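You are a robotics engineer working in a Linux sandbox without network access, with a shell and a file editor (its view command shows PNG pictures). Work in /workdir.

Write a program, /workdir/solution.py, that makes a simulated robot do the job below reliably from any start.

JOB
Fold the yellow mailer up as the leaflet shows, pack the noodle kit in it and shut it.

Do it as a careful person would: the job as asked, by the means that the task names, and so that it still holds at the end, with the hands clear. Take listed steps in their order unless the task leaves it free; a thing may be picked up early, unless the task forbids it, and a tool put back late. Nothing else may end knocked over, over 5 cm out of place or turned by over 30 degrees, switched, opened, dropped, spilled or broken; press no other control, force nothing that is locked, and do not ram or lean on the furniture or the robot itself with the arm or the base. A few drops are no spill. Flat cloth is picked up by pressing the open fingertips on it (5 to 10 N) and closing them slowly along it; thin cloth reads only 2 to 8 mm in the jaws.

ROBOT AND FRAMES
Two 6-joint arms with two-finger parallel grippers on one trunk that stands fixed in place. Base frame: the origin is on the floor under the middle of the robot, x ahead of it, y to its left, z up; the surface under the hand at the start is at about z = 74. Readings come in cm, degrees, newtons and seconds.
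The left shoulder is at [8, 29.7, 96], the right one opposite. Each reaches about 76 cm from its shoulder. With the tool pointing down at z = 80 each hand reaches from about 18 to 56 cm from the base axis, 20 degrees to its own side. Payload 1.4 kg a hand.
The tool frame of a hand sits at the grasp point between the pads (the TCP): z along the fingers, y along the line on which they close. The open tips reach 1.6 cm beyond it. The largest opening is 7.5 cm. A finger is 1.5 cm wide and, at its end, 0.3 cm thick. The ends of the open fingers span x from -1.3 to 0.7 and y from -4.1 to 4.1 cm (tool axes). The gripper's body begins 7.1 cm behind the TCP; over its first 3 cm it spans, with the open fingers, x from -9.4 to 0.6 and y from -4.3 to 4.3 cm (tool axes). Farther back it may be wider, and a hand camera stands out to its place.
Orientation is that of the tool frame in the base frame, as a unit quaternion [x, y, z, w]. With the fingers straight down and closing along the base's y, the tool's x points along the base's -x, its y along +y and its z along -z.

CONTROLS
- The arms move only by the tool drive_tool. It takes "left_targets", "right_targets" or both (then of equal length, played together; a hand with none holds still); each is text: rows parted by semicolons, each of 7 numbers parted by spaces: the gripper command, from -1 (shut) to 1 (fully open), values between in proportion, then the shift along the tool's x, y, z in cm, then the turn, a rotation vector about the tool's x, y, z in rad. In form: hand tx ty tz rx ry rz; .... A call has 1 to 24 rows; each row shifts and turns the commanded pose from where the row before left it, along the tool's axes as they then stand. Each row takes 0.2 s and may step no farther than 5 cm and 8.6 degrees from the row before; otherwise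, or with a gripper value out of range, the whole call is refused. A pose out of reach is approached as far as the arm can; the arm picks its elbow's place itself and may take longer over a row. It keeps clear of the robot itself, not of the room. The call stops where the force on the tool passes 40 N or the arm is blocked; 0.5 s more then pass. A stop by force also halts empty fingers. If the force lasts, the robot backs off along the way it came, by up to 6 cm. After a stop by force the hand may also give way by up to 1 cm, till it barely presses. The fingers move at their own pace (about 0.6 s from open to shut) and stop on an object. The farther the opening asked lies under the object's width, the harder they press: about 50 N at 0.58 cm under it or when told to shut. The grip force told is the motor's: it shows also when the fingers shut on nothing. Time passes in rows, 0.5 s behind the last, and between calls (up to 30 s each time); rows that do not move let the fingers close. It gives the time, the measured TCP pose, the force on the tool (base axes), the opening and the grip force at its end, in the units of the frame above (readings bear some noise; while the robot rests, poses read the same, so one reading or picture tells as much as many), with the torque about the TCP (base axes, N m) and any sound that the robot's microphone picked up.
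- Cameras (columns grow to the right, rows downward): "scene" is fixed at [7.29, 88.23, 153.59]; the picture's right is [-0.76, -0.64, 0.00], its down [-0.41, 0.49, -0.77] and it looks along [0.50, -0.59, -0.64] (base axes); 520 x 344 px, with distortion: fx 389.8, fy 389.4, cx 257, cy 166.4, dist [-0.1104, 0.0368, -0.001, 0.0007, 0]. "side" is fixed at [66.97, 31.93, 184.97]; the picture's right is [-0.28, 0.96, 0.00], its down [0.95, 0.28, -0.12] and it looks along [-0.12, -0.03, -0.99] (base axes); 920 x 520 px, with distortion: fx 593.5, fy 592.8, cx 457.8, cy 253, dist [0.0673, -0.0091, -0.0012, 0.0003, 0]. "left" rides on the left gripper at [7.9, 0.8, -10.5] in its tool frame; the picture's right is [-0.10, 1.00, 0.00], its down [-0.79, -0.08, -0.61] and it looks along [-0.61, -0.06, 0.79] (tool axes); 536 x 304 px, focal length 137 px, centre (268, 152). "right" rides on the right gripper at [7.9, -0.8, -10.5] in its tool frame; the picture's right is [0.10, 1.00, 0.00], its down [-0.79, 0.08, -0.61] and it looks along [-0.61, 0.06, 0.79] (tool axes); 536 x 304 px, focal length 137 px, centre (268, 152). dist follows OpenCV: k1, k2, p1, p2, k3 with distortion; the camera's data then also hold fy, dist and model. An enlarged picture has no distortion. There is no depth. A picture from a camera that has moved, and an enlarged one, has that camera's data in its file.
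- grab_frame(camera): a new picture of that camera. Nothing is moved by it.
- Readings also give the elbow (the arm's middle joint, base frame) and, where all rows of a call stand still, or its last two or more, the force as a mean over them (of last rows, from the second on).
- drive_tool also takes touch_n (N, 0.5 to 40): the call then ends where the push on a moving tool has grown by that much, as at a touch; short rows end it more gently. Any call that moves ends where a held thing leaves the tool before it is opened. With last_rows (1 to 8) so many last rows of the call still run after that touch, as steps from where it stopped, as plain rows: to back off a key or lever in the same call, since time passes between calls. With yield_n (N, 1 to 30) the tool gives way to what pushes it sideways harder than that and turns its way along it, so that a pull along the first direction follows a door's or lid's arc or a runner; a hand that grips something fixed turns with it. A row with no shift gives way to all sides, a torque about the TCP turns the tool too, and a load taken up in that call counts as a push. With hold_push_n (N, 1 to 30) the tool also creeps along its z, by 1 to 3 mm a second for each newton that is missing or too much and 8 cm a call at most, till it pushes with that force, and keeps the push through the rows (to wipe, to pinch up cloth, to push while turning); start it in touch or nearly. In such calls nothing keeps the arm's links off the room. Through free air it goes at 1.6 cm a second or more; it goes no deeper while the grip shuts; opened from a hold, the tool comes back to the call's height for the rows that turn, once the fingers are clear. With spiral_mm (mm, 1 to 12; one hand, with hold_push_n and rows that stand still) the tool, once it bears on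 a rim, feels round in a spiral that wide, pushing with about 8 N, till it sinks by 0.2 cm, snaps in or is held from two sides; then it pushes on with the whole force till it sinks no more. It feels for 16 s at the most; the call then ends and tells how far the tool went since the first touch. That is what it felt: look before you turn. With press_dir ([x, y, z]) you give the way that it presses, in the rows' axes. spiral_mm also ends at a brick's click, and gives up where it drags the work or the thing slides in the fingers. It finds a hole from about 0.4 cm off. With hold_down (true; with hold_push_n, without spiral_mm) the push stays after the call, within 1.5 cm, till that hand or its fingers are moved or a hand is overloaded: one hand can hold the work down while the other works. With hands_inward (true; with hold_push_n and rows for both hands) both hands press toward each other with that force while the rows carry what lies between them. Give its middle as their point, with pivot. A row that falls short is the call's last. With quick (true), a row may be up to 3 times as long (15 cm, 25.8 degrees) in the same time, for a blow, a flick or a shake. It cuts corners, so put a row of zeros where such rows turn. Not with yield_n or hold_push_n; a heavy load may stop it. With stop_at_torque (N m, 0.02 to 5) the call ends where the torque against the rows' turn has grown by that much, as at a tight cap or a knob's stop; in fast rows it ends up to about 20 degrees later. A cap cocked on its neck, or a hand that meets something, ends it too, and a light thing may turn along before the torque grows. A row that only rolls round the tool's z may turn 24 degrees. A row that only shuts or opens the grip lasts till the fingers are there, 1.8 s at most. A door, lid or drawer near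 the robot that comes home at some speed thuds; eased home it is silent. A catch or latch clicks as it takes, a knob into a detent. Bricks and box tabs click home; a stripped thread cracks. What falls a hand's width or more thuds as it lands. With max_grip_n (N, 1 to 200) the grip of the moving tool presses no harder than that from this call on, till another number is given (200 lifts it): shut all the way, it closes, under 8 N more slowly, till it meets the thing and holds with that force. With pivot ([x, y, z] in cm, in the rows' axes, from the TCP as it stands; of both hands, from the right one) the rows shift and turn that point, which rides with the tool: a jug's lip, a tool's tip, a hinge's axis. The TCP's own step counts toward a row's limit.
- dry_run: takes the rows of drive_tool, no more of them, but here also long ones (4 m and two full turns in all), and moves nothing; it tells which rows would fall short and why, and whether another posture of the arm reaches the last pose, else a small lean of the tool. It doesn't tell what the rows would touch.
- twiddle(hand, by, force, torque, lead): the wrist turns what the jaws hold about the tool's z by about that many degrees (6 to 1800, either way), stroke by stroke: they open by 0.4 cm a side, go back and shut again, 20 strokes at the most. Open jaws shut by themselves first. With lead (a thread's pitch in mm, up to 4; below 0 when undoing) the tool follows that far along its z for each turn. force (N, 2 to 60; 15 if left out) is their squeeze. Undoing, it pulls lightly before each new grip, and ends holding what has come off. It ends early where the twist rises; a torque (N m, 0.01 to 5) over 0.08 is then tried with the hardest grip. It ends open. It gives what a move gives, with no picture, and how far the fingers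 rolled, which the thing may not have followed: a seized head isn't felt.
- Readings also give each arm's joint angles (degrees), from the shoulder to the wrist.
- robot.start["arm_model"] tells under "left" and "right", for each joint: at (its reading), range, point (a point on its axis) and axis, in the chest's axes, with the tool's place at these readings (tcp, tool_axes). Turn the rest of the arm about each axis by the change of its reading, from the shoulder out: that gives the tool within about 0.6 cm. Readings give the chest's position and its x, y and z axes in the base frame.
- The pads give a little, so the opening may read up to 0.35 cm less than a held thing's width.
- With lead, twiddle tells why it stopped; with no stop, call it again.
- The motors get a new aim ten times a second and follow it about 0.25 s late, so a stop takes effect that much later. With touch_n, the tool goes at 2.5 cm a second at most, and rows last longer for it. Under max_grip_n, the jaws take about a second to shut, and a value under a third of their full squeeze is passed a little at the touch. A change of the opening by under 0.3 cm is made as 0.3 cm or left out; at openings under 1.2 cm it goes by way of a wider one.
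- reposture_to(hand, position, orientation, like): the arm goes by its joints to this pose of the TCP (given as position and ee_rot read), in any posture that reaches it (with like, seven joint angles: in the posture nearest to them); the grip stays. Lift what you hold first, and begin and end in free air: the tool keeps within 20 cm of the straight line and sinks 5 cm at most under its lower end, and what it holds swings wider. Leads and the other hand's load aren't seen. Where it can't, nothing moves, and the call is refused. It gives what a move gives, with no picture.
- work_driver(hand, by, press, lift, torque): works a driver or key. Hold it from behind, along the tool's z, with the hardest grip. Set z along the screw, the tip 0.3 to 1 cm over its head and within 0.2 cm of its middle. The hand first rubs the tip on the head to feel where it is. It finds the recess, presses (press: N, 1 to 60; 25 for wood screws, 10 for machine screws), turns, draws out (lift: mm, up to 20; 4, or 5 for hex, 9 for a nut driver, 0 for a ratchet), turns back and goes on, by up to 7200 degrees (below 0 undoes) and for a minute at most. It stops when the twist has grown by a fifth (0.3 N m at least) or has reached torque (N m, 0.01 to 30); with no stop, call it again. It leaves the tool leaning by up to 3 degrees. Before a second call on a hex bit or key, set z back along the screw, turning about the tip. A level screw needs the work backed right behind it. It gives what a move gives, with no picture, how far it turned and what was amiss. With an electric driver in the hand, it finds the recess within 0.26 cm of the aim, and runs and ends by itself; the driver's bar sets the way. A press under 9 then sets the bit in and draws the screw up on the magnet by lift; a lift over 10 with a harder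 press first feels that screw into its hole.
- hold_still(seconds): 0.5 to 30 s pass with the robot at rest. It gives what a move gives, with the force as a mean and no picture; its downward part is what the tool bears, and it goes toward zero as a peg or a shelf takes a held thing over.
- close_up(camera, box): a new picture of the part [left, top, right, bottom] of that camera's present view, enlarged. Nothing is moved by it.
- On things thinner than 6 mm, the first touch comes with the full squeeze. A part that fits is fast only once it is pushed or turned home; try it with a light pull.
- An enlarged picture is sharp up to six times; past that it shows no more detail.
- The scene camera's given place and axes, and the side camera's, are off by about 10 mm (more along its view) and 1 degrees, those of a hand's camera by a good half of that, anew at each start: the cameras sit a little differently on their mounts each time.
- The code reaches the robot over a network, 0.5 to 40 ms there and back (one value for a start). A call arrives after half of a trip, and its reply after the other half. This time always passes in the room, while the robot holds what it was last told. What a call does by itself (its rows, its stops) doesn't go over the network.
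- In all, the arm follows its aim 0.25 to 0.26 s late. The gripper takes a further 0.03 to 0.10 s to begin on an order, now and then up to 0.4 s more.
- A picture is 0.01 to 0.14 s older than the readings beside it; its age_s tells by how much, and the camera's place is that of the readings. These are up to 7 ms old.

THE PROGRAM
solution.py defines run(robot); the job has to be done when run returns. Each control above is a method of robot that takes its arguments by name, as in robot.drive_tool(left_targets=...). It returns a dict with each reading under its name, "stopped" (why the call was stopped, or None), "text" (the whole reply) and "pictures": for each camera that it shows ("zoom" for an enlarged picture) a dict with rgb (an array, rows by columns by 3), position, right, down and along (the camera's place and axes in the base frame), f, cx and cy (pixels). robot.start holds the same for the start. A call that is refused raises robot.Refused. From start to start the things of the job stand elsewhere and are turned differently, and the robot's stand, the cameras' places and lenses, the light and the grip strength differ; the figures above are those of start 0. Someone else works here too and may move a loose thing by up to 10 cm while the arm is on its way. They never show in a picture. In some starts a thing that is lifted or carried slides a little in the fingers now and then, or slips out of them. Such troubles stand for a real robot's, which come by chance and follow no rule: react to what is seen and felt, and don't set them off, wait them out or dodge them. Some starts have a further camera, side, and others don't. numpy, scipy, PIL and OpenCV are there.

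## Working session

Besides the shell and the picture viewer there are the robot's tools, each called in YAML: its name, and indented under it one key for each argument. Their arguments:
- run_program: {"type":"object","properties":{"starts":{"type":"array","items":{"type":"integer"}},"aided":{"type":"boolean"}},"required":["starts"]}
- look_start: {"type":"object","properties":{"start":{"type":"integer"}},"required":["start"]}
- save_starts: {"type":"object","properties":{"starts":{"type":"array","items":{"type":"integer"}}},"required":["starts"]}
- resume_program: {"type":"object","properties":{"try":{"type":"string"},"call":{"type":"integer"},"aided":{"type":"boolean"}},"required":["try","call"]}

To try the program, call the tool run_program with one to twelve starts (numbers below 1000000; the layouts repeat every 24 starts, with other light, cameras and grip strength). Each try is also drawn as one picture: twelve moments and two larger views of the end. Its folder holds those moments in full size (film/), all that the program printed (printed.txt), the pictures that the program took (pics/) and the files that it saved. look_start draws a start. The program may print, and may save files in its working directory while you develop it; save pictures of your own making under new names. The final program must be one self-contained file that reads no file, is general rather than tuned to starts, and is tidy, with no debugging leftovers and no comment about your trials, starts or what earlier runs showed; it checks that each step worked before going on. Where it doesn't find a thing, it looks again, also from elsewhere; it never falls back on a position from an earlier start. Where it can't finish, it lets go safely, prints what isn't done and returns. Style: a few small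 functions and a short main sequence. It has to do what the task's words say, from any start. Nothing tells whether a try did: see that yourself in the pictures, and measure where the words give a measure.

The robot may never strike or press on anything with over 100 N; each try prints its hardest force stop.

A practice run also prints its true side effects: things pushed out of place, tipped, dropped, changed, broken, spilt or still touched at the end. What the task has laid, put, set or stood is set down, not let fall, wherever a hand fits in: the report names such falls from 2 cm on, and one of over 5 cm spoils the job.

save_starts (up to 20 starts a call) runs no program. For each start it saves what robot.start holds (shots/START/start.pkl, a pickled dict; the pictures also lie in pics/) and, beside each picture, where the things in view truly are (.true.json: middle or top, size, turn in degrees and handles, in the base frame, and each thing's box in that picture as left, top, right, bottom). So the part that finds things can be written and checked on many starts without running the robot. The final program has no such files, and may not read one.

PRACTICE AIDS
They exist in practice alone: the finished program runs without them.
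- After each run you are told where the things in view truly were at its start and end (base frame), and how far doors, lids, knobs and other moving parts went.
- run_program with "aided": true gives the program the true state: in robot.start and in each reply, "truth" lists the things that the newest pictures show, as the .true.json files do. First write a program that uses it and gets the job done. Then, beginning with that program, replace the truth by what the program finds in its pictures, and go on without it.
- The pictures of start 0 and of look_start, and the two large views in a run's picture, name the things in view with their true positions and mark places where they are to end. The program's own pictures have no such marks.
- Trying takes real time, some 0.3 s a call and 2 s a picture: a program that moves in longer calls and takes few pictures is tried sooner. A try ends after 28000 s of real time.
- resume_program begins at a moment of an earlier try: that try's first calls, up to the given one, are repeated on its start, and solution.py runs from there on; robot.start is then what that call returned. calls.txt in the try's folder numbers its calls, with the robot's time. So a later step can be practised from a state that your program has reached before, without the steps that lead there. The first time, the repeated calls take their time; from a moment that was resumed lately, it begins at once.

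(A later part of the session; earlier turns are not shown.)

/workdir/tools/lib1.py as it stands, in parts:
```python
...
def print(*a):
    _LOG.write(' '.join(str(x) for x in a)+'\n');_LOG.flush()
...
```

```bash
cd /workdir && for s in 32 33 16 30; do echo "##### $s"; sed -n '/== right up/,/== right side/p' runs/146_start$s/log.txt | sed 's/ [LR][BF]ea=[0-9]*\/[0-9]*?//g' | grep -v -E 'wing back|stood|wing held' | cut -c1-150 | head -${N:-48}; done
```

```text
##### 32
== right up @397 t=798
#403 LOOK 0.96 (42.0 0.1 -90) err(-0.1 0.3 0.1)
#417 swept: Lsi=82  | l(-11.8 -2.2 5.2) lag(-0.1 0.0 -0.0) F(-1 0 -0)
#419 (20, 2.6, 60): LBea=94 Lli=10 Lri=12 Lsi=90  | l(-10.8 -2.1 7.5) lag(-0.1 -0.1 -0.3) F(-2 2 -1) w3.72
#421 (40, 2.8, 58): Lli=13 Lri=24  | l(-10.1 -2.2 7.1) lag(-0.1 -0.1 -0.6) F(-2 -0 3) w4.81
#423 (60, 3.1, 55): Lri=42  | l(-9.4 -2.1 6.2) lag(-0.2 -0.1 -0.6) F(-2 -1 2) w5.72
#425 (90, 3.5, 48): Lli=9 Lri=77  | l(-9.0 -2.1 4.7) lag(-0.1 -0.1 -0.4) F(-0 -0 2) w5.67
#427 (120, 3.9, 36): Lli=17 Lri=102  | l(-9.1 -2.0 3.5) lag(-0.1 -0.2 -0.4) F(-2 1 3) w4.42
#429 (142, 4.1, 16): LBea=92 LFea=94 Lli=39  | l(-9.4 -2.1 3.1) lag(-0.2 -0.2 -0.4) F(-0 -1 2) w3.02
#431 (158, 4.2, -9): Lli=50  | l(-9.8 -2.0 3.1) lag(-0.5 -0.2 -0.4) F(-1 -0 2) w2.65
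#433 shut: LBea=90 LFea=90 Lli=108 Lri=72  | l(-10.7 -2.0 3.0) lag(-0.1 -0.3 -0.5) F(3 1 7) w0.65
#437 down 0.3: Lli=106  | l(-10.5 -1.9 3.0) lag(-0.1 -0.0 -0.3) F(1 2 2) w0.81
#439 down 0.6: Lli=104 Lri=74  | l(-10.5 -2.0 2.9) lag(-0.0 -0.0 -0.5) F(1 -1 7) w0.81
#441 down 0.8:  | l(-10.5 -2.0 2.8) lag(-0.0 -0.0 -0.7) F(-1 -2 9) w0.83
#443 down 1.0:  | l(-10.4 -2.0 2.6) lag(-0.2 -0.0 -0.6) F(-1 -3 6) w0.78
#445 down 1.1:  | l(-10.4 -1.9 2.4) lag(-0.1 -0.1 -0.5) F(0 -2 11) w0.99
#447 down 1.2:  | l(-10.4 -1.9 2.2) lag(-0.3 -0.1 -0.4) F(-1 -2 3) w0.75
#449 down 1.3: Lli=101  | l(-10.4 -1.8 2.0) lag(-0.1 -0.2 -0.4) F(-1 -1 3) w1.12
#451 down 1.5:  | l(-10.3 -1.9 2.0) lag(-0.3 -0.1 -0.5) F(-1 -2 4) w0.99
#453 down 1.7:  | l(-10.3 -1.9 1.9) lag(-0.3 -0.1 -0.6) F(-2 -2 9) w0.94
#455 down 1.8:  | l(-10.4 -1.8 1.8) lag(-0.1 -0.2 -0.7) F(0 -1 12) w1.04
#457 down 2.0: fr=89  | l(-10.3 -1.9 1.8) lag(-0.3 -0.1 -0.8) F(-2 -3 14) w0.96
#459 down 2.1:  | l(-10.3 -1.9 1.7) lag(-0.3 -0.1 -0.8) F(-2 -4 15) w0.86
#461 down 2.2:  | l(-10.4 -1.8 1.7) lag(-0.1 -0.2 -0.9) F(-1 -2 18) w0.99
#467 LOOK 0.99 (42.1 -0.1 -90) err(-0.1 0.1 0.1) ba=85/87? LFea=95/90 Lli=96/103 Lri=91/74 Lsi=88/90 Lwi=0/-4
#473 LOOK 0.85 (42.1 -0.2 -90) err(-0.1 0.1 -0.4) LFea=95/90 Lli=96/102 Lri=91/74
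#487 swept:  | l(-11.5 -2.1 5.2) lag(-0.1 0.0 -0.1) F(0 0 -1) w0.10
#489 (20, 2.6, 60): Lli=60 Lri=54 Lsi=83 ba=88  | l(-10.8 -2.1 7.3) lag(0.1 0.0 -0.1) F(-0 -0 -2) w3.77
#491 (40, 2.8, 58): Lsi=86  | l(-10.1 -2.0 6.8) lag(0.0 -0.1 -0.3) F(-0 -1 2) w4.86
#493 (60, 3.1, 55): Lsi=88  | l(-9.5 -2.0 5.9) lag(0.0 -0.1 -0.3) F(-1 -2 0) w5.72
#495 (90, 3.5, 48): Lsi=90  | l(-9.0 -2.0 4.4) lag(0.2 -0.1 -0.1) F(-2 -1 0) w5.75
#497 (120, 3.9, 36): Lli=66 Lri=62  | l(-9.1 -2.0 3.2) lag(0.2 -0.1 -0.1) F(-2 -1 -0) w4.37
#499 (142, 4.1, 16): Lli=75 Lri=71 Lsi=88 ba=85  | l(-9.5 -2.2 3.0) lag(0.1 0.0 -0.2) F(-2 -1 1) w3.02
#501 (158, 4.2, -9): Lli=82 Lri=75  | l(-9.9 -2.2 3.0) lag(-0.2 0.0 -0.3) F(-1 -2 0) w2.63
#503 shut: Lli=117 Lri=63 Lsi=90  | l(-10.6 -2.0 2.9) lag(-0.0 -0.1 -0.4) F(3 1 4) w0.62
#507 down 0.3:  | l(-10.6 -2.0 2.9) lag(-0.1 -0.0 -0.3) F(1 0 2) w0.81
#509 down 0.6: Lli=114 Lri=64  | l(-10.5 -2.1 2.8) lag(-0.1 0.0 -0.5) F(-0 -1 5) w0.83
#511 down 0.8: Lli=105 Lri=74  | l(-10.6 -2.1 2.7) lag(-0.0 0.0 -0.6) F(0 -2 8) w0.83
#513 down 1.0:  | l(-10.5 -2.1 2.5) lag(-0.2 0.0 -0.7) F(-2 -3 8) w0.78
#515 down 1.1:  | l(-10.5 -2.0 2.4) lag(-0.1 -0.0 -0.6) F(-0 -1 10) w0.99
#517 down 1.2: M(42.4 -0.3 -90 0) Lli=109 Lri=72  | l(-10.5 -2.1 2.0) lag(-0.1 -0.0 -0.4) F(1 1 5) w0.62
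#519 down 1.3: Lli=104  | l(-10.4 -2.0 2.0) lag(-0.0 -0.1 -0.4) F(1 1 5) w1.09
#521 down 1.5: Lri=74  | l(-10.3 -2.1 1.9) lag(-0.2 -0.0 -0.5) F(-1 -2 7) w0.88
#523 down 1.7:  | l(-10.4 -2.1 1.8) lag(-0.2 -0.0 -0.7) F(-2 -3 9) w0.81
#525 down 1.8:  | l(-10.4 -2.0 1.7) lag(-0.0 -0.1 -0.6) F(1 -2 13) w0.99
#527 down 2.0:  | l(-10.4 -2.1 1.7) lag(-0.1 -0.0 -0.8) F(-2 -2 14) w0.86
#529 down 2.1: Lri=76  | l(-10.5 -2.1 1.6) lag(-0.1 -0.0 -0.8) F(-2 -4 12) w0.68
#531 down 2.2: Lli=100 Lri=79  | l(-10.5 -2.0 1.5) lag(0.0 -0.1 -0.8) F(1 -2 16) w0.96
##### 33
== right up @383 t=773
#389 LOOK 0.97 (42.3 0.2 -90) err(0.2 0.3 0.3) fr=90/90
#403 swept: Lsi=77  | l(-12.1 -1.9 4.7) lag(0.3 -0.0 0.5) F(-1 1 -1)
#405 (20, 2.6, 60): M(42.3 -0.3 -91 3) LBea=92 Lri=6 Lsi=90  | l(-11.8 -2.0 5.6) lag(0.8 -0.3 1.6) F(-5 0 -4) w3.64
#407 (40, 2.8, 58): M(42.5 -0.9 -92 3) Lri=11  | l(-12.1 -2.1 5.1) lag(1.2 -0.6 1.4) F(-10 0 -0) w4.79
#409 (60, 3.1, 55): M(42.5 -1.7 -93 2) LBea=102 LFea=117 Lri=14  | l(-12.3 -2.1 4.7) lag(1.2 -0.8 0.9) F(-12 0 2) w5.64
#411 (90, 3.5, 48): M(42.3 -2.5 -95 0) LBea=106 LFea=138 Lri=61  | l(-12.0 -1.8 4.6) lag(0.8 -1.3 -0.3) F(-16 -0 10) w5.68
#413 (120, 3.9, 36): LBea=104 LFea=118 Lli=15 Lri=87  | l(-10.2 -1.8 4.5) lag(-1.0 -1.3 -1.4) F(-4 0 10) w4.69
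#415 CAUGHT: Lli=18  | l(-9.5 -1.9 4.7) lag(-2.1 -1.2 -2.0) F(-10 -5 28) w3.03 | r(4.9 -6.9 2.9) lag(-1.0 -0.4 -0.7) F(6 4 17) w0.17
  trouble in the left side is not locked a hand got caught
#422 LOOK 0.89 (42.4 -2.5 -94) err(0.1 0.0 0.5) ba=86/86? fr=87/85? LBea=85/90 Lli=88/6 Lri=-32/47 Lsi=51/50 Lwi=0/-4
#428 LOOK 0.90 (42.2 0.1 -91) err(0.1 0.3 -0.5) fr=87/90 LFea=85/90 Lli=88/6 Lri=-31/46
#442 swept: Lsi=80  | l(-11.9 -1.8 4.8) lag(0.1 0.0 0.3) F(-1 1 -2)
#444 (20, 2.6, 60):  | l(-10.9 -1.8 7.1) lag(-0.0 -0.0 0.2) F(-1 1 -1) w3.77
#446 (40, 2.8, 58): Lri=54 Lsi=82  | l(-10.2 -1.8 6.6) lag(-0.0 -0.0 -0.1) F(0 -1 0) w4.86
#448 (60, 3.1, 55): Lli=9 Lri=66  | l(-9.6 -1.8 5.7) lag(-0.0 -0.0 -0.0) F(-1 -0 2) w5.68
#450 (90, 3.5, 48): Lli=12 Lri=83 Lsi=90  | l(-9.0 -1.8 4.3) lag(0.0 -0.0 0.0) F(-0 1 -1) w5.68
#452 (120, 3.9, 36): Lli=21 Lri=104  | l(-9.0 -1.7 3.2) lag(-0.0 -0.1 -0.1) F(-1 1 3) w4.42
#454 (142, 4.1, 16): Lli=43  | l(-9.3 -1.7 2.7) lag(-0.1 -0.1 0.1) F(-0 -2 1) w3.09
#456 (158, 4.2, -9): M(42.1 -0.2 -91 0) Lli=58  | l(-9.9 -1.8 2.5) lag(-0.2 -0.2 0.2) F(0 -1 1) w2.55
#458 shut: Lli=111 Lri=69  | l(-10.5 -1.7 2.5) lag(-0.1 -0.3 -0.0) F(3 2 6) w0.58
#462 down 0.3: Lli=98 Lri=82  | l(-10.5 -1.8 2.4) lag(-0.0 -0.0 -0.2) F(0 -1 8) w0.65
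  !#463  heard: click, click
#464 down 0.6: Lli=92 Lri=88  | l(-10.5 -1.8 2.2) lag(-0.1 0.0 -0.3) F(-0 -2 11) w0.65
#471 LOOK 0.94 (42.4 -0.1 -91) err(0.2 0.1 0.4) ba=87/87? LBea=84/90 LFea=85/90 Lli=91/92 Lri=91/88 Lsi=89/90 Lwi=0/-5
== left side @471 t=897
#477 LOOK 0.92 (42.3 0.1 -90) err(0.3 0.1 -0.5) LFea=85/90 Lri=93/88 Lwi=0/-5
#491 swept: Rri=-0 Rsi=84  | r(11.5 -1.7 5.1) lag(-0.1 -0.1 -0.0) F(1 -0 -1)
#493 (20, 2.6, 60): M(42.2 0.5 -88 1) Rli=10 Rri=12 Rsi=90  | r(11.1 -1.9 7.0) lag(-0.2 -0.4 0.3) F(2 1 -0) w3.71
#495 (40, 2.8, 58): Rli=13 Rri=26  | r(10.4 -2.1 6.7) lag(-0.1 -0.3 -0.2) F(3 0 1) w4.90
#497 (60, 3.1, 55): Rri=46  | r(9.7 -2.1 5.9) lag(-0.0 -0.2 -0.3) F(2 -0 2) w5.64
#499 (90, 3.5, 48): M(42.2 0.5 -88 0) Rli=11 Rri=77  | r(8.9 -2.2 4.6) lag(0.1 -0.1 -0.3) F(0 1 1) w5.68
#501 (120, 3.9, 36): Rli=16 Rri=104  | r(8.9 -2.1 3.4) lag(0.2 -0.2 -0.3) F(1 0 3) w4.49
#503 (142, 4.1, 16): Rli=41  | r(9.3 -2.1 2.9) lag(0.2 -0.1 -0.2) F(0 -1 0) w2.89
#505 (158, 4.2, -9): M(42.2 0.5 -89 0) RBea=91 Rli=51  | r(9.8 -1.9 2.9) lag(0.5 -0.2 -0.2) F(1 -2 -1) w2.52
#507 shut: RBea=90 Rli=110 Rri=70  | r(10.5 -1.9 2.9) lag(0.3 -0.2 -0.4) F(-3 -0 8) w0.65
#511 down 0.3: Rli=105 Rri=74  | r(10.3 -1.9 2.8) lag(0.1 0.0 -0.3) F(-1 -0 7) w0.82
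#513 down 0.6:  | r(10.3 -1.9 2.8) lag(0.1 -0.0 -0.5) F(-0 -2 12) w0.82
#515 down 0.8:  | r(10.4 -1.9 2.7) lag(0.0 -0.0 -0.6) F(0 -2 13) w0.82
#517 down 1.0:  | r(10.3 -1.9 2.5) lag(0.1 -0.0 -0.6) F(1 -1 13) w0.95
#519 down 1.1:  | r(10.3 -1.8 2.0) lag(0.2 -0.1 -0.2) F(1 -3 5) w0.78
#521 down 1.2: Rli=102  | r(10.2 -1.7 2.0) lag(0.1 -0.2 -0.3) F(-1 0 7) w1.12
#523 down 1.3: Rli=100 Rri=76  | r(10.2 -1.8 1.9) lag(0.3 -0.2 -0.3) F(1 -2 3) w0.99
#525 down 1.5: Rli=101  | r(10.3 -1.8 1.8) lag(0.1 -0.2 -0.4) F(0 -1 9) w0.92
#527 down 1.7:  | r(10.2 -1.8 1.7) lag(0.1 -0.2 -0.5) F(0 -2 14) w0.99
#529 down 1.8:  | r(10.2 -1.8 1.7) lag(0.3 -0.1 -0.6) F(2 -2 11) w0.92
#531 down 2.0:  | r(10.3 -1.7 1.6) lag(0.1 -0.2 -0.7) F(1 -2 17) w0.88
#533 down 2.1:  | r(10.2 -1.7 1.5) lag(0.1 -0.2 -0.8) F(-0 -2 22) w0.95
##### 16
== right up @422 t=857
#428 LOOK 1.12 (41.9 0.0 -91) err(-0.1 -0.1 -0.8) fr=90/90
#442 swept: Lsi=83  | l(-11.4 -1.7 4.9) lag(0.0 -0.5 0.2) F(-1 1 -1)
#444 (20, 2.6, 60): M(42.5 -0.4 -93 3) LFea=92 Lri=7 Lsi=90  | l(-11.7 -2.3 5.7) lag(0.8 -0.7 1.5) F(-6 1 -4) w3.62
#446 (40, 2.8, 58): M(42.5 -1.2 -94 3) Lri=10  | l(-12.0 -2.4 5.2) lag(1.0 -0.8 1.3) F(-8 -0 -2) w4.80
#448 (60, 3.1, 55): M(42.5 -2.0 -95 2) LBea=113 LFea=112 Lri=14  | l(-12.3 -2.4 4.7) lag(1.1 -1.1 0.9) F(-11 -1 1) w5.70
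#450 (90, 3.5, 48): M(42.3 -2.9 -96 0) LBea=117 LFea=117 Lri=51  | l(-12.1 -1.7 4.6) lag(0.7 -1.7 -0.3) F(-15 -1 8) w5.70
#452 CAUGHT: LBea=115 LFea=110 Lli=6 Lri=93  | l(-10.3 -1.6 4.6) lag(-1.1 -1.8 -1.5) F(-3 1 8) w4.61 | r(5.1 -6.8 2.7) lag(-1.4 -0.5 -0.5) F(5 -0 18) 
  trouble in the left side is not locked a hand got caught
#459 LOOK 1.00 (42.2 -3.0 -95) err(-0.0 -0.2 -0.3) ba=88/88? fr=88/86? Lli=84/2 Lri=-31/48 Lsi=51/49
#465 LOOK 1.17 (42.3 -0.1 -92) err(-0.1 0.1 0.0) fr=86/90 Lli=84/2 Lri=-31/47
  !slack #468 left 2/6 -1 [ -9.  58.  44.  89.  45. 105.] [50. 13. 88.]
#479 swept: Lsi=83  | l(-11.4 -1.8 4.9) lag(-0.1 -0.3 0.2) F(-2 1 -1)
#481 (20, 2.6, 60):  | l(-10.4 -1.8 7.1) lag(-0.2 -0.3 0.2) F(-1 -1 -1) w3.74
#483 (40, 2.8, 58): Lri=54 Lsi=86  | l(-9.8 -1.9 6.6) lag(-0.2 -0.3 -0.1) F(-1 -0 2) w4.83
#485 (60, 3.1, 55): Lri=64 Lsi=90  | l(-9.1 -1.8 5.7) lag(-0.3 -0.4 -0.1) F(-1 0 1) w5.73
#487 (90, 3.5, 48): Lli=7 Lri=89  | l(-8.7 -1.8 4.1) lag(-0.0 -0.4 0.2) F(-2 -0 -0) w5.66
#489 (120, 3.9, 36): Lli=21 Lri=103  | l(-8.8 -1.7 3.0) lag(-0.1 -0.5 0.1) F(-2 -1 3) w4.51
#491 (142, 4.1, 16): LBea=93 Lli=45  | l(-9.2 -1.7 2.7) lag(-0.1 -0.5 0.0) F(-1 -1 1) w2.85
#493 (158, 4.2, -9): Lli=56  | l(-9.8 -1.7 2.7) lag(-0.3 -0.5 -0.0) F(-2 0 -1) w2.56
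#495 shut: LBea=90 Lli=108 Lri=72  | l(-10.4 -1.6 2.7) lag(-0.1 -0.6 -0.2) F(1 2 8) w0.58
#499 down 0.3: Lli=97 Lri=84  | l(-10.4 -1.6 2.6) lag(-0.1 0.0 -0.2) F(-1 -2 6) w0.64
  !#500  heard: click, click
#501 down 0.6: Lli=92 Lri=88  | l(-10.4 -1.5 2.4) lag(-0.0 -0.0 -0.3) F(-1 -2 8) w0.64
#507 LOOK 1.04 (42.5 -0.5 -92) err(-0.0 -0.2 -0.1) LBea=91/90 Lli=92/92 Lri=92/88 Lsi=90/90
== left side @507 t=975
#513 LOOK 1.16 (42.5 -0.1 -90) err(-0.1 -0.2 -0.1) Lri=93/88
#527 swept: Rsi=80  | r(11.8 -2.0 5.0) lag(-0.1 -0.2 0.2) F(0 1 -1)
#529 (20, 2.6, 60): Rli=9 Rri=11 Rsi=90  | r(11.0 -1.9 7.2) lag(-0.1 -0.2 0.1) F(1 0 -0) w3.68
#531 (40, 2.8, 58): Rli=13 Rri=26  | r(10.2 -2.0 6.7) lag(-0.0 -0.2 -0.2) F(3 -0 2) w4.86
#533 (60, 3.1, 55): Rri=46  | r(9.7 -2.0 5.8) lag(0.1 -0.2 -0.2) F(1 -2 2) w5.66
#535 (90, 3.5, 48): Rri=76  | r(9.1 -2.0 4.5) lag(0.0 -0.2 -0.2) F(1 -0 1) w5.66
#537 (120, 3.9, 36): Rli=16 Rri=104  | r(9.0 -1.9 3.2) lag(0.1 -0.3 -0.1) F(1 1 2) w4.51
#539 (142, 4.1, 16): Rli=41  | r(9.4 -1.9 2.9) lag(0.1 -0.3 -0.1) F(2 -2 1) w2.88
#541 (158, 4.2, -9): Rli=51  | r(9.9 -1.8 2.8) lag(0.4 -0.3 -0.1) F(1 -1 1) w2.62
#543 shut: Rli=110 Rri=70  | r(10.7 -1.9 2.7) lag(0.1 -0.3 -0.2) F(-4 1 10) w0.64
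#547 down 0.3:  | r(10.6 -1.9 2.7) lag(-0.0 -0.0 -0.3) F(-4 -0 10) w0.70
#549 down 0.6:  | r(10.6 -1.9 2.6) lag(-0.1 -0.0 -0.5) F(-4 1 17) w0.70
#551 down 0.8:  | r(10.6 -1.9 2.6) lag(-0.0 0.0 -0.6) F(-2 -1 22) w0.70
#553 down 1.0: Rli=102 Rri=75  | r(10.4 -1.8 2.1) lag(0.1 -0.1 -0.4) F(-0 -2 10) w0.99
#555 down 1.1:  | r(10.4 -1.8 1.7) lag(0.2 -0.1 -0.1) F(1 -2 4) w0.90
#557 down 1.2:  | r(10.4 -1.7 1.6) lag(0.1 -0.2 -0.1) F(-2 1 6) w1.15
#559 down 1.3:  | r(10.3 -1.7 1.5) lag(0.3 -0.2 -0.0) F(2 -1 2) w0.90
#561 down 1.5: Rli=103  | r(10.5 -1.7 1.4) lag(0.1 -0.2 -0.2) F(0 0 8) w0.90
#563 down 1.7:  | r(10.4 -1.7 1.3) lag(0.1 -0.2 -0.3) F(-0 -1 13) w0.99
#565 down 1.8:  | r(10.5 -1.7 1.2) lag(0.2 -0.2 -0.3) F(2 -1 8) w0.83
#567 down 2.0:  | r(10.5 -1.6 1.1) lag(0.0 -0.3 -0.4) F(-2 -1 13) w0.80
#569 down 2.1:  | r(10.4 -1.6 1.0) lag(0.0 -0.3 -0.4) F(-2 -1 16) w0.96
##### 30
== right up @404 t=798
#410 LOOK 1.13 (41.7 0.4 -89) err(0.1 0.1 -0.4)
#424 swept: Lsi=85  | l(-11.4 -2.2 4.9) lag(-0.2 0.2 0.2) F(-1 1 -0)
#426 (20, 2.6, 60): M(42.0 -0.1 -91 3) LFea=92 Lsi=90  | l(-11.9 -2.4 5.4) lag(0.9 -0.2 1.8) F(-5 1 -8) w3.60
#428 (40, 2.8, 58): M(42.1 -0.8 -92 3)  | l(-12.2 -2.5 4.8) lag(1.2 -0.4 1.6) F(-8 0 -2) w4.74
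#430 (60, 3.1, 55): M(42.2 -1.8 -93 3) LBea=102 LFea=101  | l(-12.5 -2.6 4.4) lag(1.2 -0.6 1.2) F(-12 0 -1) w5.68
#432 (90, 3.5, 48): M(42.0 -3.0 -95 0) LBea=118 LFea=122  | l(-12.6 -2.5 4.3) lag(0.8 -1.0 0.0) F(-18 -1 9) w5.70
#434 (120, 3.9, 36): M(42.0 -3.9 -97 0) LBea=128 LFea=140 fr=90  | l(-12.4 -2.6 4.6) lag(-0.2 -1.4 -1.5) F(-25 -7 26) w4.61
  !#435 stopped in row 3 (left hand): the force on the tool passed its limit at 43 N (the readings are from after the stop); the commanded pose is now
  trouble in the left side is not locked a hand met something: stopped in row 3 (left hand): the force on the tool passed its limit at 43 N (the readi
#442 LOOK 0.94 (41.8 -4.5 -95) err(0.0 -0.1 0.6) ba=84/85? Lli=89/1 Lri=99/1 Lsi=75/49 Lwi=0/-3
#448 LOOK 1.14 (41.7 0.0 -89) err(0.1 0.1 -0.2) LFea=85/89 Lli=88/1 Lri=98/1 Lsi=75/49?
#462 swept: Lsi=80  | l(-11.9 -2.1 4.6) lag(0.2 0.2 0.5) F(-1 0 -1)
#464 (20, 2.6, 60): M(41.9 -0.3 -90 1) LFea=91 Lri=6 Lsi=90  | l(-11.8 -2.2 5.5) lag(0.9 -0.1 1.8) F(-6 0 -3) w3.67
#466 (40, 2.8, 58): M(42.0 -0.9 -91 2) LBea=108 LFea=106 Lri=12  | l(-12.0 -2.4 5.0) lag(1.2 -0.3 1.4) F(-11 0 -0) w4.81
#468 (60, 3.1, 55): M(42.0 -1.9 -92 1) LBea=115 LFea=115 Lri=18  | l(-12.3 -2.3 4.6) lag(1.2 -0.5 1.0) F(-15 -2 4) w5.70
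#470 (90, 3.5, 48): M(41.8 -2.6 -93 0) LBea=96 LFea=96 Lli=6 Lri=84  | l(-11.1 -2.4 4.5) lag(-0.1 -0.4 -0.2) F(-2 1 3) w5.76
#472 (120, 3.9, 36): LBea=92 LFea=92 Lli=29 Lri=104  | l(-10.6 -2.4 3.4) lag(-0.6 -0.4 -0.3) F(2 -0 2) w4.64
#474 (142, 4.1, 16): Lli=56  | l(-10.7 -2.6 2.8) lag(-0.8 -0.3 -0.0) F(2 -1 3) w3.04
#476 (158, 4.2, -9): LBea=91 LFea=90 Lli=59  | l(-10.7 -2.6 2.4) lag(-1.6 -0.3 0.3) F(3 -1 5) w2.77
#478 shut: M(41.8 -0.9 -89 0) Lli=97 Lri=84  | l(-10.8 -2.1 2.3) lag(-0.6 0.0 0.2) F(4 -0 3) w0.61
#482 down 0.3:  | l(-10.7 -2.2 2.1) lag(-0.1 0.1 -0.2) F(-0 -1 12) w0.61
#484 down 0.6:  | l(-10.7 -2.2 2.0) lag(-0.1 0.2 -0.4) F(-1 -1 19) w0.61
#486 down 0.8: Lli=95 Lri=85  | l(-10.8 -2.2 2.0) lag(-0.0 0.1 -0.5) F(-0 -5 24) w0.61
  !#487  heard: click, click
#488 down 1.0: M(41.8 -0.9 -90 0) Lli=89 Lri=91  | l(-10.7 -2.3 1.4) lag(-0.1 0.1 -0.1) F(0 -0 11) w0.65
#495 LOOK 1.03 (41.9 -1.0 -90) err(0.1 -0.1 -0.5) ba=87/88? LFea=85/90 Lli=90/88 Lri=90/91 Lsi=89/90 Lwi=0/-4
== left side @495 t=923
#501 LOOK 1.13 (41.7 0.1 -90) err(0.1 -0.0 0.2) LFea=85/90 Lwi=0/-4
#515 swept: Rsi=90  | r(11.0 -1.8 4.8) lag(0.5 -0.0 0.3) F(1 1 -1) w0.02
#517 (20, 2.6, 60): M(41.9 0.7 -88 2)  | r(11.7 -2.1 5.4) lag(-0.6 -0.4 1.8) F(6 0 -6) w3.66
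#519 (40, 2.8, 58): M(41.9 1.6 -87 2) RBea=96 RFea=96  | r(12.1 -2.2 4.8) lag(-0.7 -0.6 1.7) F(8 1 -4) w4.78
#521 (60, 3.1, 55): M(41.8 2.4 -86 1) RBea=110 RFea=110  | r(12.3 -2.3 4.2) lag(-0.8 -0.6 1.4) F(13 -1 0) w5.59
#523 (90, 3.5, 48): M(41.5 3.9 -84 0) RBea=114 RFea=114  | r(12.4 -2.2 4.2) lag(-0.1 -0.9 0.1) F(18 -1 9) w5.63
#525 (120, 3.9, 36): M(41.3 4.8 -82 0) RBea=116 RFea=116  | r(12.4 -2.2 4.5) lag(0.7 -1.2 -1.4) F(20 -4 22) w4.62
  !#526 stopped in row 3 (right hand): the force on the tool passed its limit at 41 N (the readings are from after the stop); the commanded pose is no
  trouble in the right side is not locked a hand met something: stopped in row 3 (right hand): the force on the tool passed its limit at 41 N (the rea
#533 LOOK 1.04 (41.0 5.1 -83) err(0.0 -0.2 0.6) Lwi=0/-4 Rli=-7/1 Rri=-27/1 Rsi=78/49 Rwi=0/-5
#539 LOOK 1.05 (41.8 0.4 -90) err(0.1 -0.0 0.3) ba=86/90 Lwi=0/-4 li=6/1 Rli=-7/1 Rri=-27/1 Rsi=79/49 Rwi=0/-5
#553 swept: Rsi=80  | r(11.7 -2.0 4.6) lag(-0.2 0.2 0.5) F(1 1 -1)
#555 (20, 2.6, 60): M(41.9 0.6 -89 1) Rri=7 Rsi=90  | r(11.8 -2.2 5.5) lag(-1.0 -0.0 1.7) F(5 1 -4) w3.67
#557 (40, 2.8, 58): RBea=97 RFea=97 Rli=10 Rri=41  | r(10.7 -2.1 5.8) lag(-0.4 -0.1 0.7) F(3 0 0) w4.86
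#559 (60, 3.1, 55): Rri=58  | r(9.7 -2.3 5.3) lag(-0.1 0.0 0.3) F(2 -0 2) w5.66
#561 (90, 3.5, 48): M(41.9 0.7 -89 0) Rri=86  | r(9.0 -2.3 4.1) lag(0.0 0.1 0.2) F(0 1 0) w5.66
#563 (120, 3.9, 36): RBea=95 RFea=95 Rli=24 Rri=103  | r(9.0 -2.2 2.9) lag(0.0 0.0 0.2) F(1 -0 2) w4.40
#565 (142, 4.1, 16): Rli=46  | r(9.3 -2.2 2.5) lag(0.1 0.0 0.3) F(-1 1 1) w2.87
#567 (158, 4.2, -9): RBea=93 RFea=93 Rli=55  | r(9.8 -2.2 2.3) lag(0.4 0.0 0.4) F(1 -1 1) w2.60
#569 shut: RBea=90 RFea=90 Rli=112 Rri=68  | r(10.5 -2.2 2.3) lag(0.1 -0.0 0.2) F(-4 -2 7) w0.65
```

```bash
cd /workdir && cat > /tmp/t7.py <<'E'
import re,glob,sys
for d in sorted(sum([glob.glob(f'/workdir/runs/{r}_*') for r in sys.argv[1:]],[])):
    L=open(d+'/log.txt').read().split('\n');st={}
    for i,l in enumerate(L):
        for k,v in re.findall(r'([LR](?:li|ri))=(-?\d+)(?![/\d])',l): st[k]=int(v)
        if ' shut:' in l and ' shut:' not in L[i+1]:
            h='L' if '| l(' in l else 'R';ws=[];out='FAIL'
            for m in L[i+1:i+30]:
                if 'click' in m: out='click'
                if ' down ' in m: ws.append(m.split(' w')[-1][1:])
                if 'LOOK' in m: break
            print(d[14:].ljust(12),h,st.get(h+'ri'),st.get(h+'li'),l.split('|')[1][2:].ljust(52),out,' '.join(ws[:7]),len(ws))
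E
python3 /tmp/t7.py 140 145 146
```

```text
140_start1   L 73 108 (-10.5 -2.4 2.9) lag(-1.0 -0.3 -0.4) F(6 1 7) w0.63  click .61 .61 .61 .65 4
140_start1   R 75 105 (10.6 -2.0 2.8) lag(-0.1 -0.1 -0.3) F(-3 0 7) w0.61  click .68 .68 .68 3
140_start10  L 67 113 (-10.4 -1.9 2.6) lag(-0.4 -0.1 -0.1) F(3 1 6) w0.60  click .67 .67 .68 3
140_start10  R 68 112 (10.5 -1.8 2.8) lag(0.1 -0.2 -0.3) F(-2 1 8) w0.60   click .68 .70 .70 3
140_start11  L 76 104 (-10.4 -1.7 2.7) lag(-0.1 -0.4 -0.2) F(4 2 6) w0.60  click .68 .68 2
140_start11  R 65 115 (10.5 -2.1 3.0) lag(0.1 -0.2 -0.5) F(-3 2 6) w0.60   click .65 .65 .68 .75 .65 .80 .65 7
140_start12  L 74 106 (-10.4 -1.9 2.7) lag(-0.4 -0.3 -0.2) F(4 1 4) w0.59  click .65 .65 .65 3
140_start12  R 75 105 (10.4 -2.0 2.7) lag(0.1 -0.2 -0.2) F(-3 -0 7) w0.59  click .65 .68 2
140_start3   L 66 114 (-10.7 -2.2 2.7) lag(-0.2 -0.3 -0.2) F(3 0 7) w0.58  click .65 .68 .65 3
140_start3   R 67 113 (10.4 -2.1 2.7) lag(0.1 -0.3 -0.2) F(-3 2 8) w0.58   click .65 .65 .68 3
140_start6   L 67 113 (-10.7 -1.8 2.9) lag(-0.1 -0.4 -0.4) F(2 1 9) w0.60  click .63 .66 .66 3
140_start6   R 62 118 (10.4 -2.0 3.1) lag(-0.1 -0.2 -0.6) F(-2 2 7) w0.57  FAIL .66 .66 .66 .75 .66 .87 .63 8
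140_start6   R 68 113 (10.4 -2.2 3.0) lag(-0.2 0.1 -0.5) F(-2 1 4) w0.60   FAIL .66 .66 .66 .78 .66 .87 .63 8
140_start6   R 69 111 (10.5 -2.3 3.0) lag(-0.1 0.1 -0.5) F(-3 1 2) w0.60   FAIL .66 .66 .69 .81 .63 .90 .63 8
140_start6   R 69 111 (10.4 -2.2 3.0) lag(-0.1 0.1 -0.5) F(-3 2 5) w0.60   FAIL .66 .69 .69 .81 .66 .90 .63 8
140_start8   L 66 114 (-10.5 -2.0 3.1) lag(-0.2 -0.3 -0.6) F(3 1 9) w0.59  click .66 .70 .70 .66 4
140_start8   R 69 111 (10.4 -2.4 2.7) lag(0.1 -0.4 -0.2) F(-3 -0 9) w0.59  click .66 .66 2
140_start9   L 71 109 (-10.7 -2.0 3.1) lag(-0.4 -0.4 -0.6) F(2 1 7) w0.60  click .64 .64 .64 .66 4
140_start9   R 76 104 (10.5 -1.9 3.1) lag(0.2 -0.5 -0.7) F(-2 1 8) w0.66   click .80 .80 .80 .92 4
145_start13  L 65 115 (-10.4 -1.8 3.0) lag(-0.1 -0.2 -0.5) F(2 2 8) w0.57  click .65 .65 .65 .65 4
145_start13  R 66 114 (10.4 -2.4 3.2) lag(0.2 -0.0 -0.7) F(-1 1 11) w0.61  click .65 .65 .65 .72 .65 5
145_start14  L 74 106 (-10.7 -2.4 2.6) lag(-0.0 0.2 -0.2) F(3 1 5) w0.60   click .66 .66 .69 3
145_start14  R 77 104 (10.4 -2.2 2.9) lag(0.3 -0.2 -0.4) F(-3 1 9) w0.66   click .78 .81 .81 3
145_start15  L 67 113 (-10.6 -2.1 2.7) lag(-0.3 -0.1 -0.2) F(2 0 7) w0.59  click .66 .66 .67 3
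145_start15  R 72 108 (10.4 -2.0 2.7) lag(-0.0 -0.3 -0.2) F(-1 -0 7) w0.60 click .65 .65 .66 3
145_start16  L 71 110 (-10.4 -1.6 2.8) lag(-0.1 -0.6 -0.3) F(-0 0 6) w0.58 click .64 .64 .64 3
145_start16  R 70 110 (10.7 -1.6 2.7) lag(0.2 -0.7 -0.2) F(-1 1 1) w0.58   click .64 .67 .67 .70 .64 .80 6
145_start17  L 71 109 (-10.6 -1.7 2.6) lag(-0.0 -0.5 -0.1) F(3 1 7) w0.60  click .69 .69 2
145_start17  R 68 112 (10.4 -1.8 2.8) lag(0.1 -0.6 -0.3) F(-2 2 6) w0.60   click .63 .66 .66 3
145_start19  L 70 110 (-10.5 -1.8 2.7) lag(-0.1 -0.3 -0.2) F(3 1 8) w0.59  click .66 .66 .66 3
145_start19  R 70 110 (10.3 -1.9 2.9) lag(-0.1 -0.3 -0.4) F(-2 1 6) w0.59  click .66 .66 .66 3
145_start24  L 70 110 (-10.6 -1.7 2.8) lag(-0.2 -0.3 -0.3) F(2 1 8) w0.60  click .68 .68 .68 3
145_start24  R 65 115 (10.4 -2.1 2.6) lag(0.1 -0.2 -0.1) F(-3 2 8) w0.60   click .65 .65 .65 .70 4
145_start31  L 72 108 (-10.3 -1.8 3.0) lag(-0.2 -0.2 -0.6) F(2 1 7) w0.60  click .69 .69 .69 .66 4
145_start31  R 73 108 (10.4 -2.1 2.7) lag(0.4 -0.7 -0.2) F(-2 1 8) w0.60   click .66 .66 2
145_start5   L 71 110 (-10.5 -2.4 2.7) lag(-1.1 -0.3 -0.2) F(5 -1 6) w0.63 click .66 .67 2
145_start5   R 67 113 (10.5 -1.7 2.5) lag(-0.0 -0.3 -0.0) F(-2 1 7) w0.59  click .66 .67 2
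146_start14  L 69 111 (-10.7 -1.9 2.7) lag(-0.1 -0.2 -0.2) F(3 2 7) w0.60  click .66 .66 .66 .63 4
146_start14  R 74 106 (10.4 -2.2 3.0) lag(0.1 -0.1 -0.5) F(-1 -0 12) w0.60 click .66 .66 2
146_start16  L 72 108 (-10.4 -1.6 2.7) lag(-0.1 -0.6 -0.2) F(1 2 8) w0.58  click .64 .64 2
146_start16  R 70 110 (10.7 -1.9 2.7) lag(0.1 -0.3 -0.2) F(-4 1 10) w0.64  FAIL .70 .70 .70 .99 .90 .15 .90 13
146_start16  R 72 108 (10.6 -2.2 2.4) lag(-0.1 -0.1 0.1) F(-5 2 3) w0.67   FAIL .74 .74 .74 .18 .99 .25 .02 13
146_start16  R 72 108 (10.6 -2.0 2.4) lag(-0.0 -0.3 0.1) F(-3 1 5) w0.67   FAIL .77 .77 .77 .12 .99 .28 .70 13
146_start16  R 77 104 (10.6 -2.0 2.3) lag(-0.1 -0.2 0.2) F(-4 -1 -0) w0.67 click .96 .96 .99 .18 .67 5
146_start18  L 72 108 (-10.6 -1.6 2.7) lag(-0.2 -0.4 -0.2) F(2 1 7) w0.58  click .64 .64 .64 .64 4
146_start18  R 72 108 (10.4 -1.9 2.5) lag(0.2 -0.4 -0.1) F(-3 2 7) w0.58   click .64 .64 .64 3
146_start25  L 71 109 (-10.6 -1.9 2.9) lag(-0.1 -0.3 -0.4) F(2 1 7) w0.59  click .63 .63 .66 3
146_start25  R 75 106 (10.6 -1.9 2.7) lag(0.0 -0.2 -0.2) F(-3 2 6) w0.59   click .70 .70 2
146_start27  L 72 108 (-10.6 -1.9 2.6) lag(-0.1 -0.4 -0.1) F(3 1 4) w0.60  click .67 .68 2
146_start27  R 71 109 (10.4 -1.7 2.8) lag(-0.1 -0.4 -0.3) F(-2 -1 8) w0.59 click .66 .66 .67 3
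146_start28  L 66 114 (-10.5 -1.6 2.8) lag(-0.1 -0.3 -0.3) F(2 1 12) w0.59 click .65 .65 .65 3
146_start28  R 73 107 (10.3 -1.9 2.9) lag(-0.0 -0.0 -0.4) F(-3 1 8) w0.59  click .65 .65 .68 .74 4
146_start30  L 84 97 (-10.8 -2.1 2.3) lag(-0.6 0.0 0.2) F(4 -0 3) w0.61   click .61 .61 .61 .65 4
146_start30  R 68 112 (10.5 -2.2 2.3) lag(0.1 -0.0 0.2) F(-4 -2 7) w0.65   FAIL .82 .83 .83 .07 .61 .00 .63 13
146_start30  R 72 109 (10.4 -1.9 2.5) lag(-0.1 -0.1 -0.1) F(-2 1 6) w0.59  click .66 .66 .68 3
146_start31  L 71 109 (-10.4 -1.8 3.1) lag(-0.3 -0.0 -0.6) F(2 1 10) w0.60 click .69 .69 .69 .66 4
146_start31  R 69 111 (10.5 -1.9 2.8) lag(0.2 -0.8 -0.3) F(-2 2 9) w0.60   click .66 .66 2
146_start32  L 72 108 (-10.7 -2.0 3.0) lag(-0.1 -0.3 -0.5) F(3 1 7) w0.65  FAIL .81 .81 .83 .78 .99 .75 .12 13
146_start32  L 63 117 (-10.6 -2.0 2.9) lag(-0.0 -0.1 -0.4) F(3 1 4) w0.62  FAIL .81 .83 .83 .78 .99 .62 .09 13
146_start32  L 67 113 (-10.7 -2.1 2.7) lag(0.0 0.0 -0.3) F(4 1 2) w0.62    click .78 .78 .78 .73 .99 .62 .14 12
146_start32  R 70 110 (10.5 -3.0 2.5) lag(0.7 0.1 -0.0) F(-3 -0 6) w0.60   click .65 .65 .65 3
146_start33  L 69 111 (-10.5 -1.7 2.5) lag(-0.1 -0.3 -0.0) F(3 2 6) w0.58  click .65 .65 2
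146_start33  R 70 110 (10.5 -1.9 2.9) lag(0.3 -0.2 -0.4) F(-3 -0 8) w0.65  FAIL .82 .82 .82 .95 .78 .12 .99 13
146_start33  R 62 118 (10.4 -2.0 2.8) lag(-0.1 -0.1 -0.3) F(-4 2 7) w0.65  FAIL .92 .92 .92 .09 .95 .29 .05 13
146_start33  R 67 113 (10.4 -1.9 2.8) lag(-0.0 -0.1 -0.3) F(-2 -1 4) w0.65 FAIL .78 .78 .78 .12 .99 .26 .05 13
146_start33  R 66 114 (10.4 -2.0 2.8) lag(0.0 0.0 -0.3) F(-3 2 9) w0.65    FAIL .88 .92 .92 .05 .92 .22 .02 13
146_start34  L 70 111 (-10.3 -1.4 2.8) lag(-0.1 -0.6 -0.3) F(3 2 9) w0.61  click .65 .65 .65 3
146_start34  R 70 110 (10.4 -1.5 2.8) lag(0.4 -0.4 -0.3) F(-2 1 9) w0.61   click .65 .65 .65 3
```

```bash
cd /workdir && cat > /tmp/t8.py <<'E'
import sys,os,numpy as np,cv2
from PIL import Image
def pic(run,n):
    d='/workdir/runs/'+run;calls=[l.split() for l in open(d+'/calls.txt') if l[0].isdigit()]
    pics=sorted([p for p in os.listdir(d+'/pics') if p.endswith('.png') and not p.startswith('000')],key=lambda p:int(p.split('_')[0]))
    grabs=[int(c[0]) for c in calls if 'grab_frame' in c][-len(pics):]
    return np.array(Image.open(d+'/pics/'+dict(zip(grabs,pics))[n]).convert('RGB'))
if __name__=='__main__':
    box=list(map(int,sys.argv[1].split(',')));s=float(sys.argv[2]);cols=int(sys.argv[3]);ims=[]
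    for a in sys.argv[4:]:
        run,ns=a.split(':')
        for n in ns.split(','):
            im=cv2.resize(pic(run,int(n))[box[1]:box[3],box[0]:box[2]],None,fx=s,fy=s,interpolation=cv2.INTER_CUBIC)
            im=(255*(im/255)**.7).astype('u1');cv2.putText(im,run+' '+n,(4,14),0,.5,(0,255,0));ims.append(im)
    while len(ims)%cols: ims.append(ims[0]*0)
    Image.fromarray(np.vstack([np.hstack(ims[i:i+cols]) for i in range(0,len(ims),cols)])).save('/workdir/v/a.png')
E
cp /tmp/t8.py tools/crops.py; grep -n ' shut:' -A1 runs/146_start34/log.txt | cut -c1-30; python3 tools/crops.py 180,40,360,220 2.6 4 146_start33:505,507,511,533 146_start16:541,543,547,569
```

```text
79:#439 shut: Lli=111 Lri=70  
80-#443 down 0.3:  | l(-10.3 -
--
98:#490 shut: RBea=90 Rli=110 
99-#494 down 0.3: Rli=108 Rri=
```

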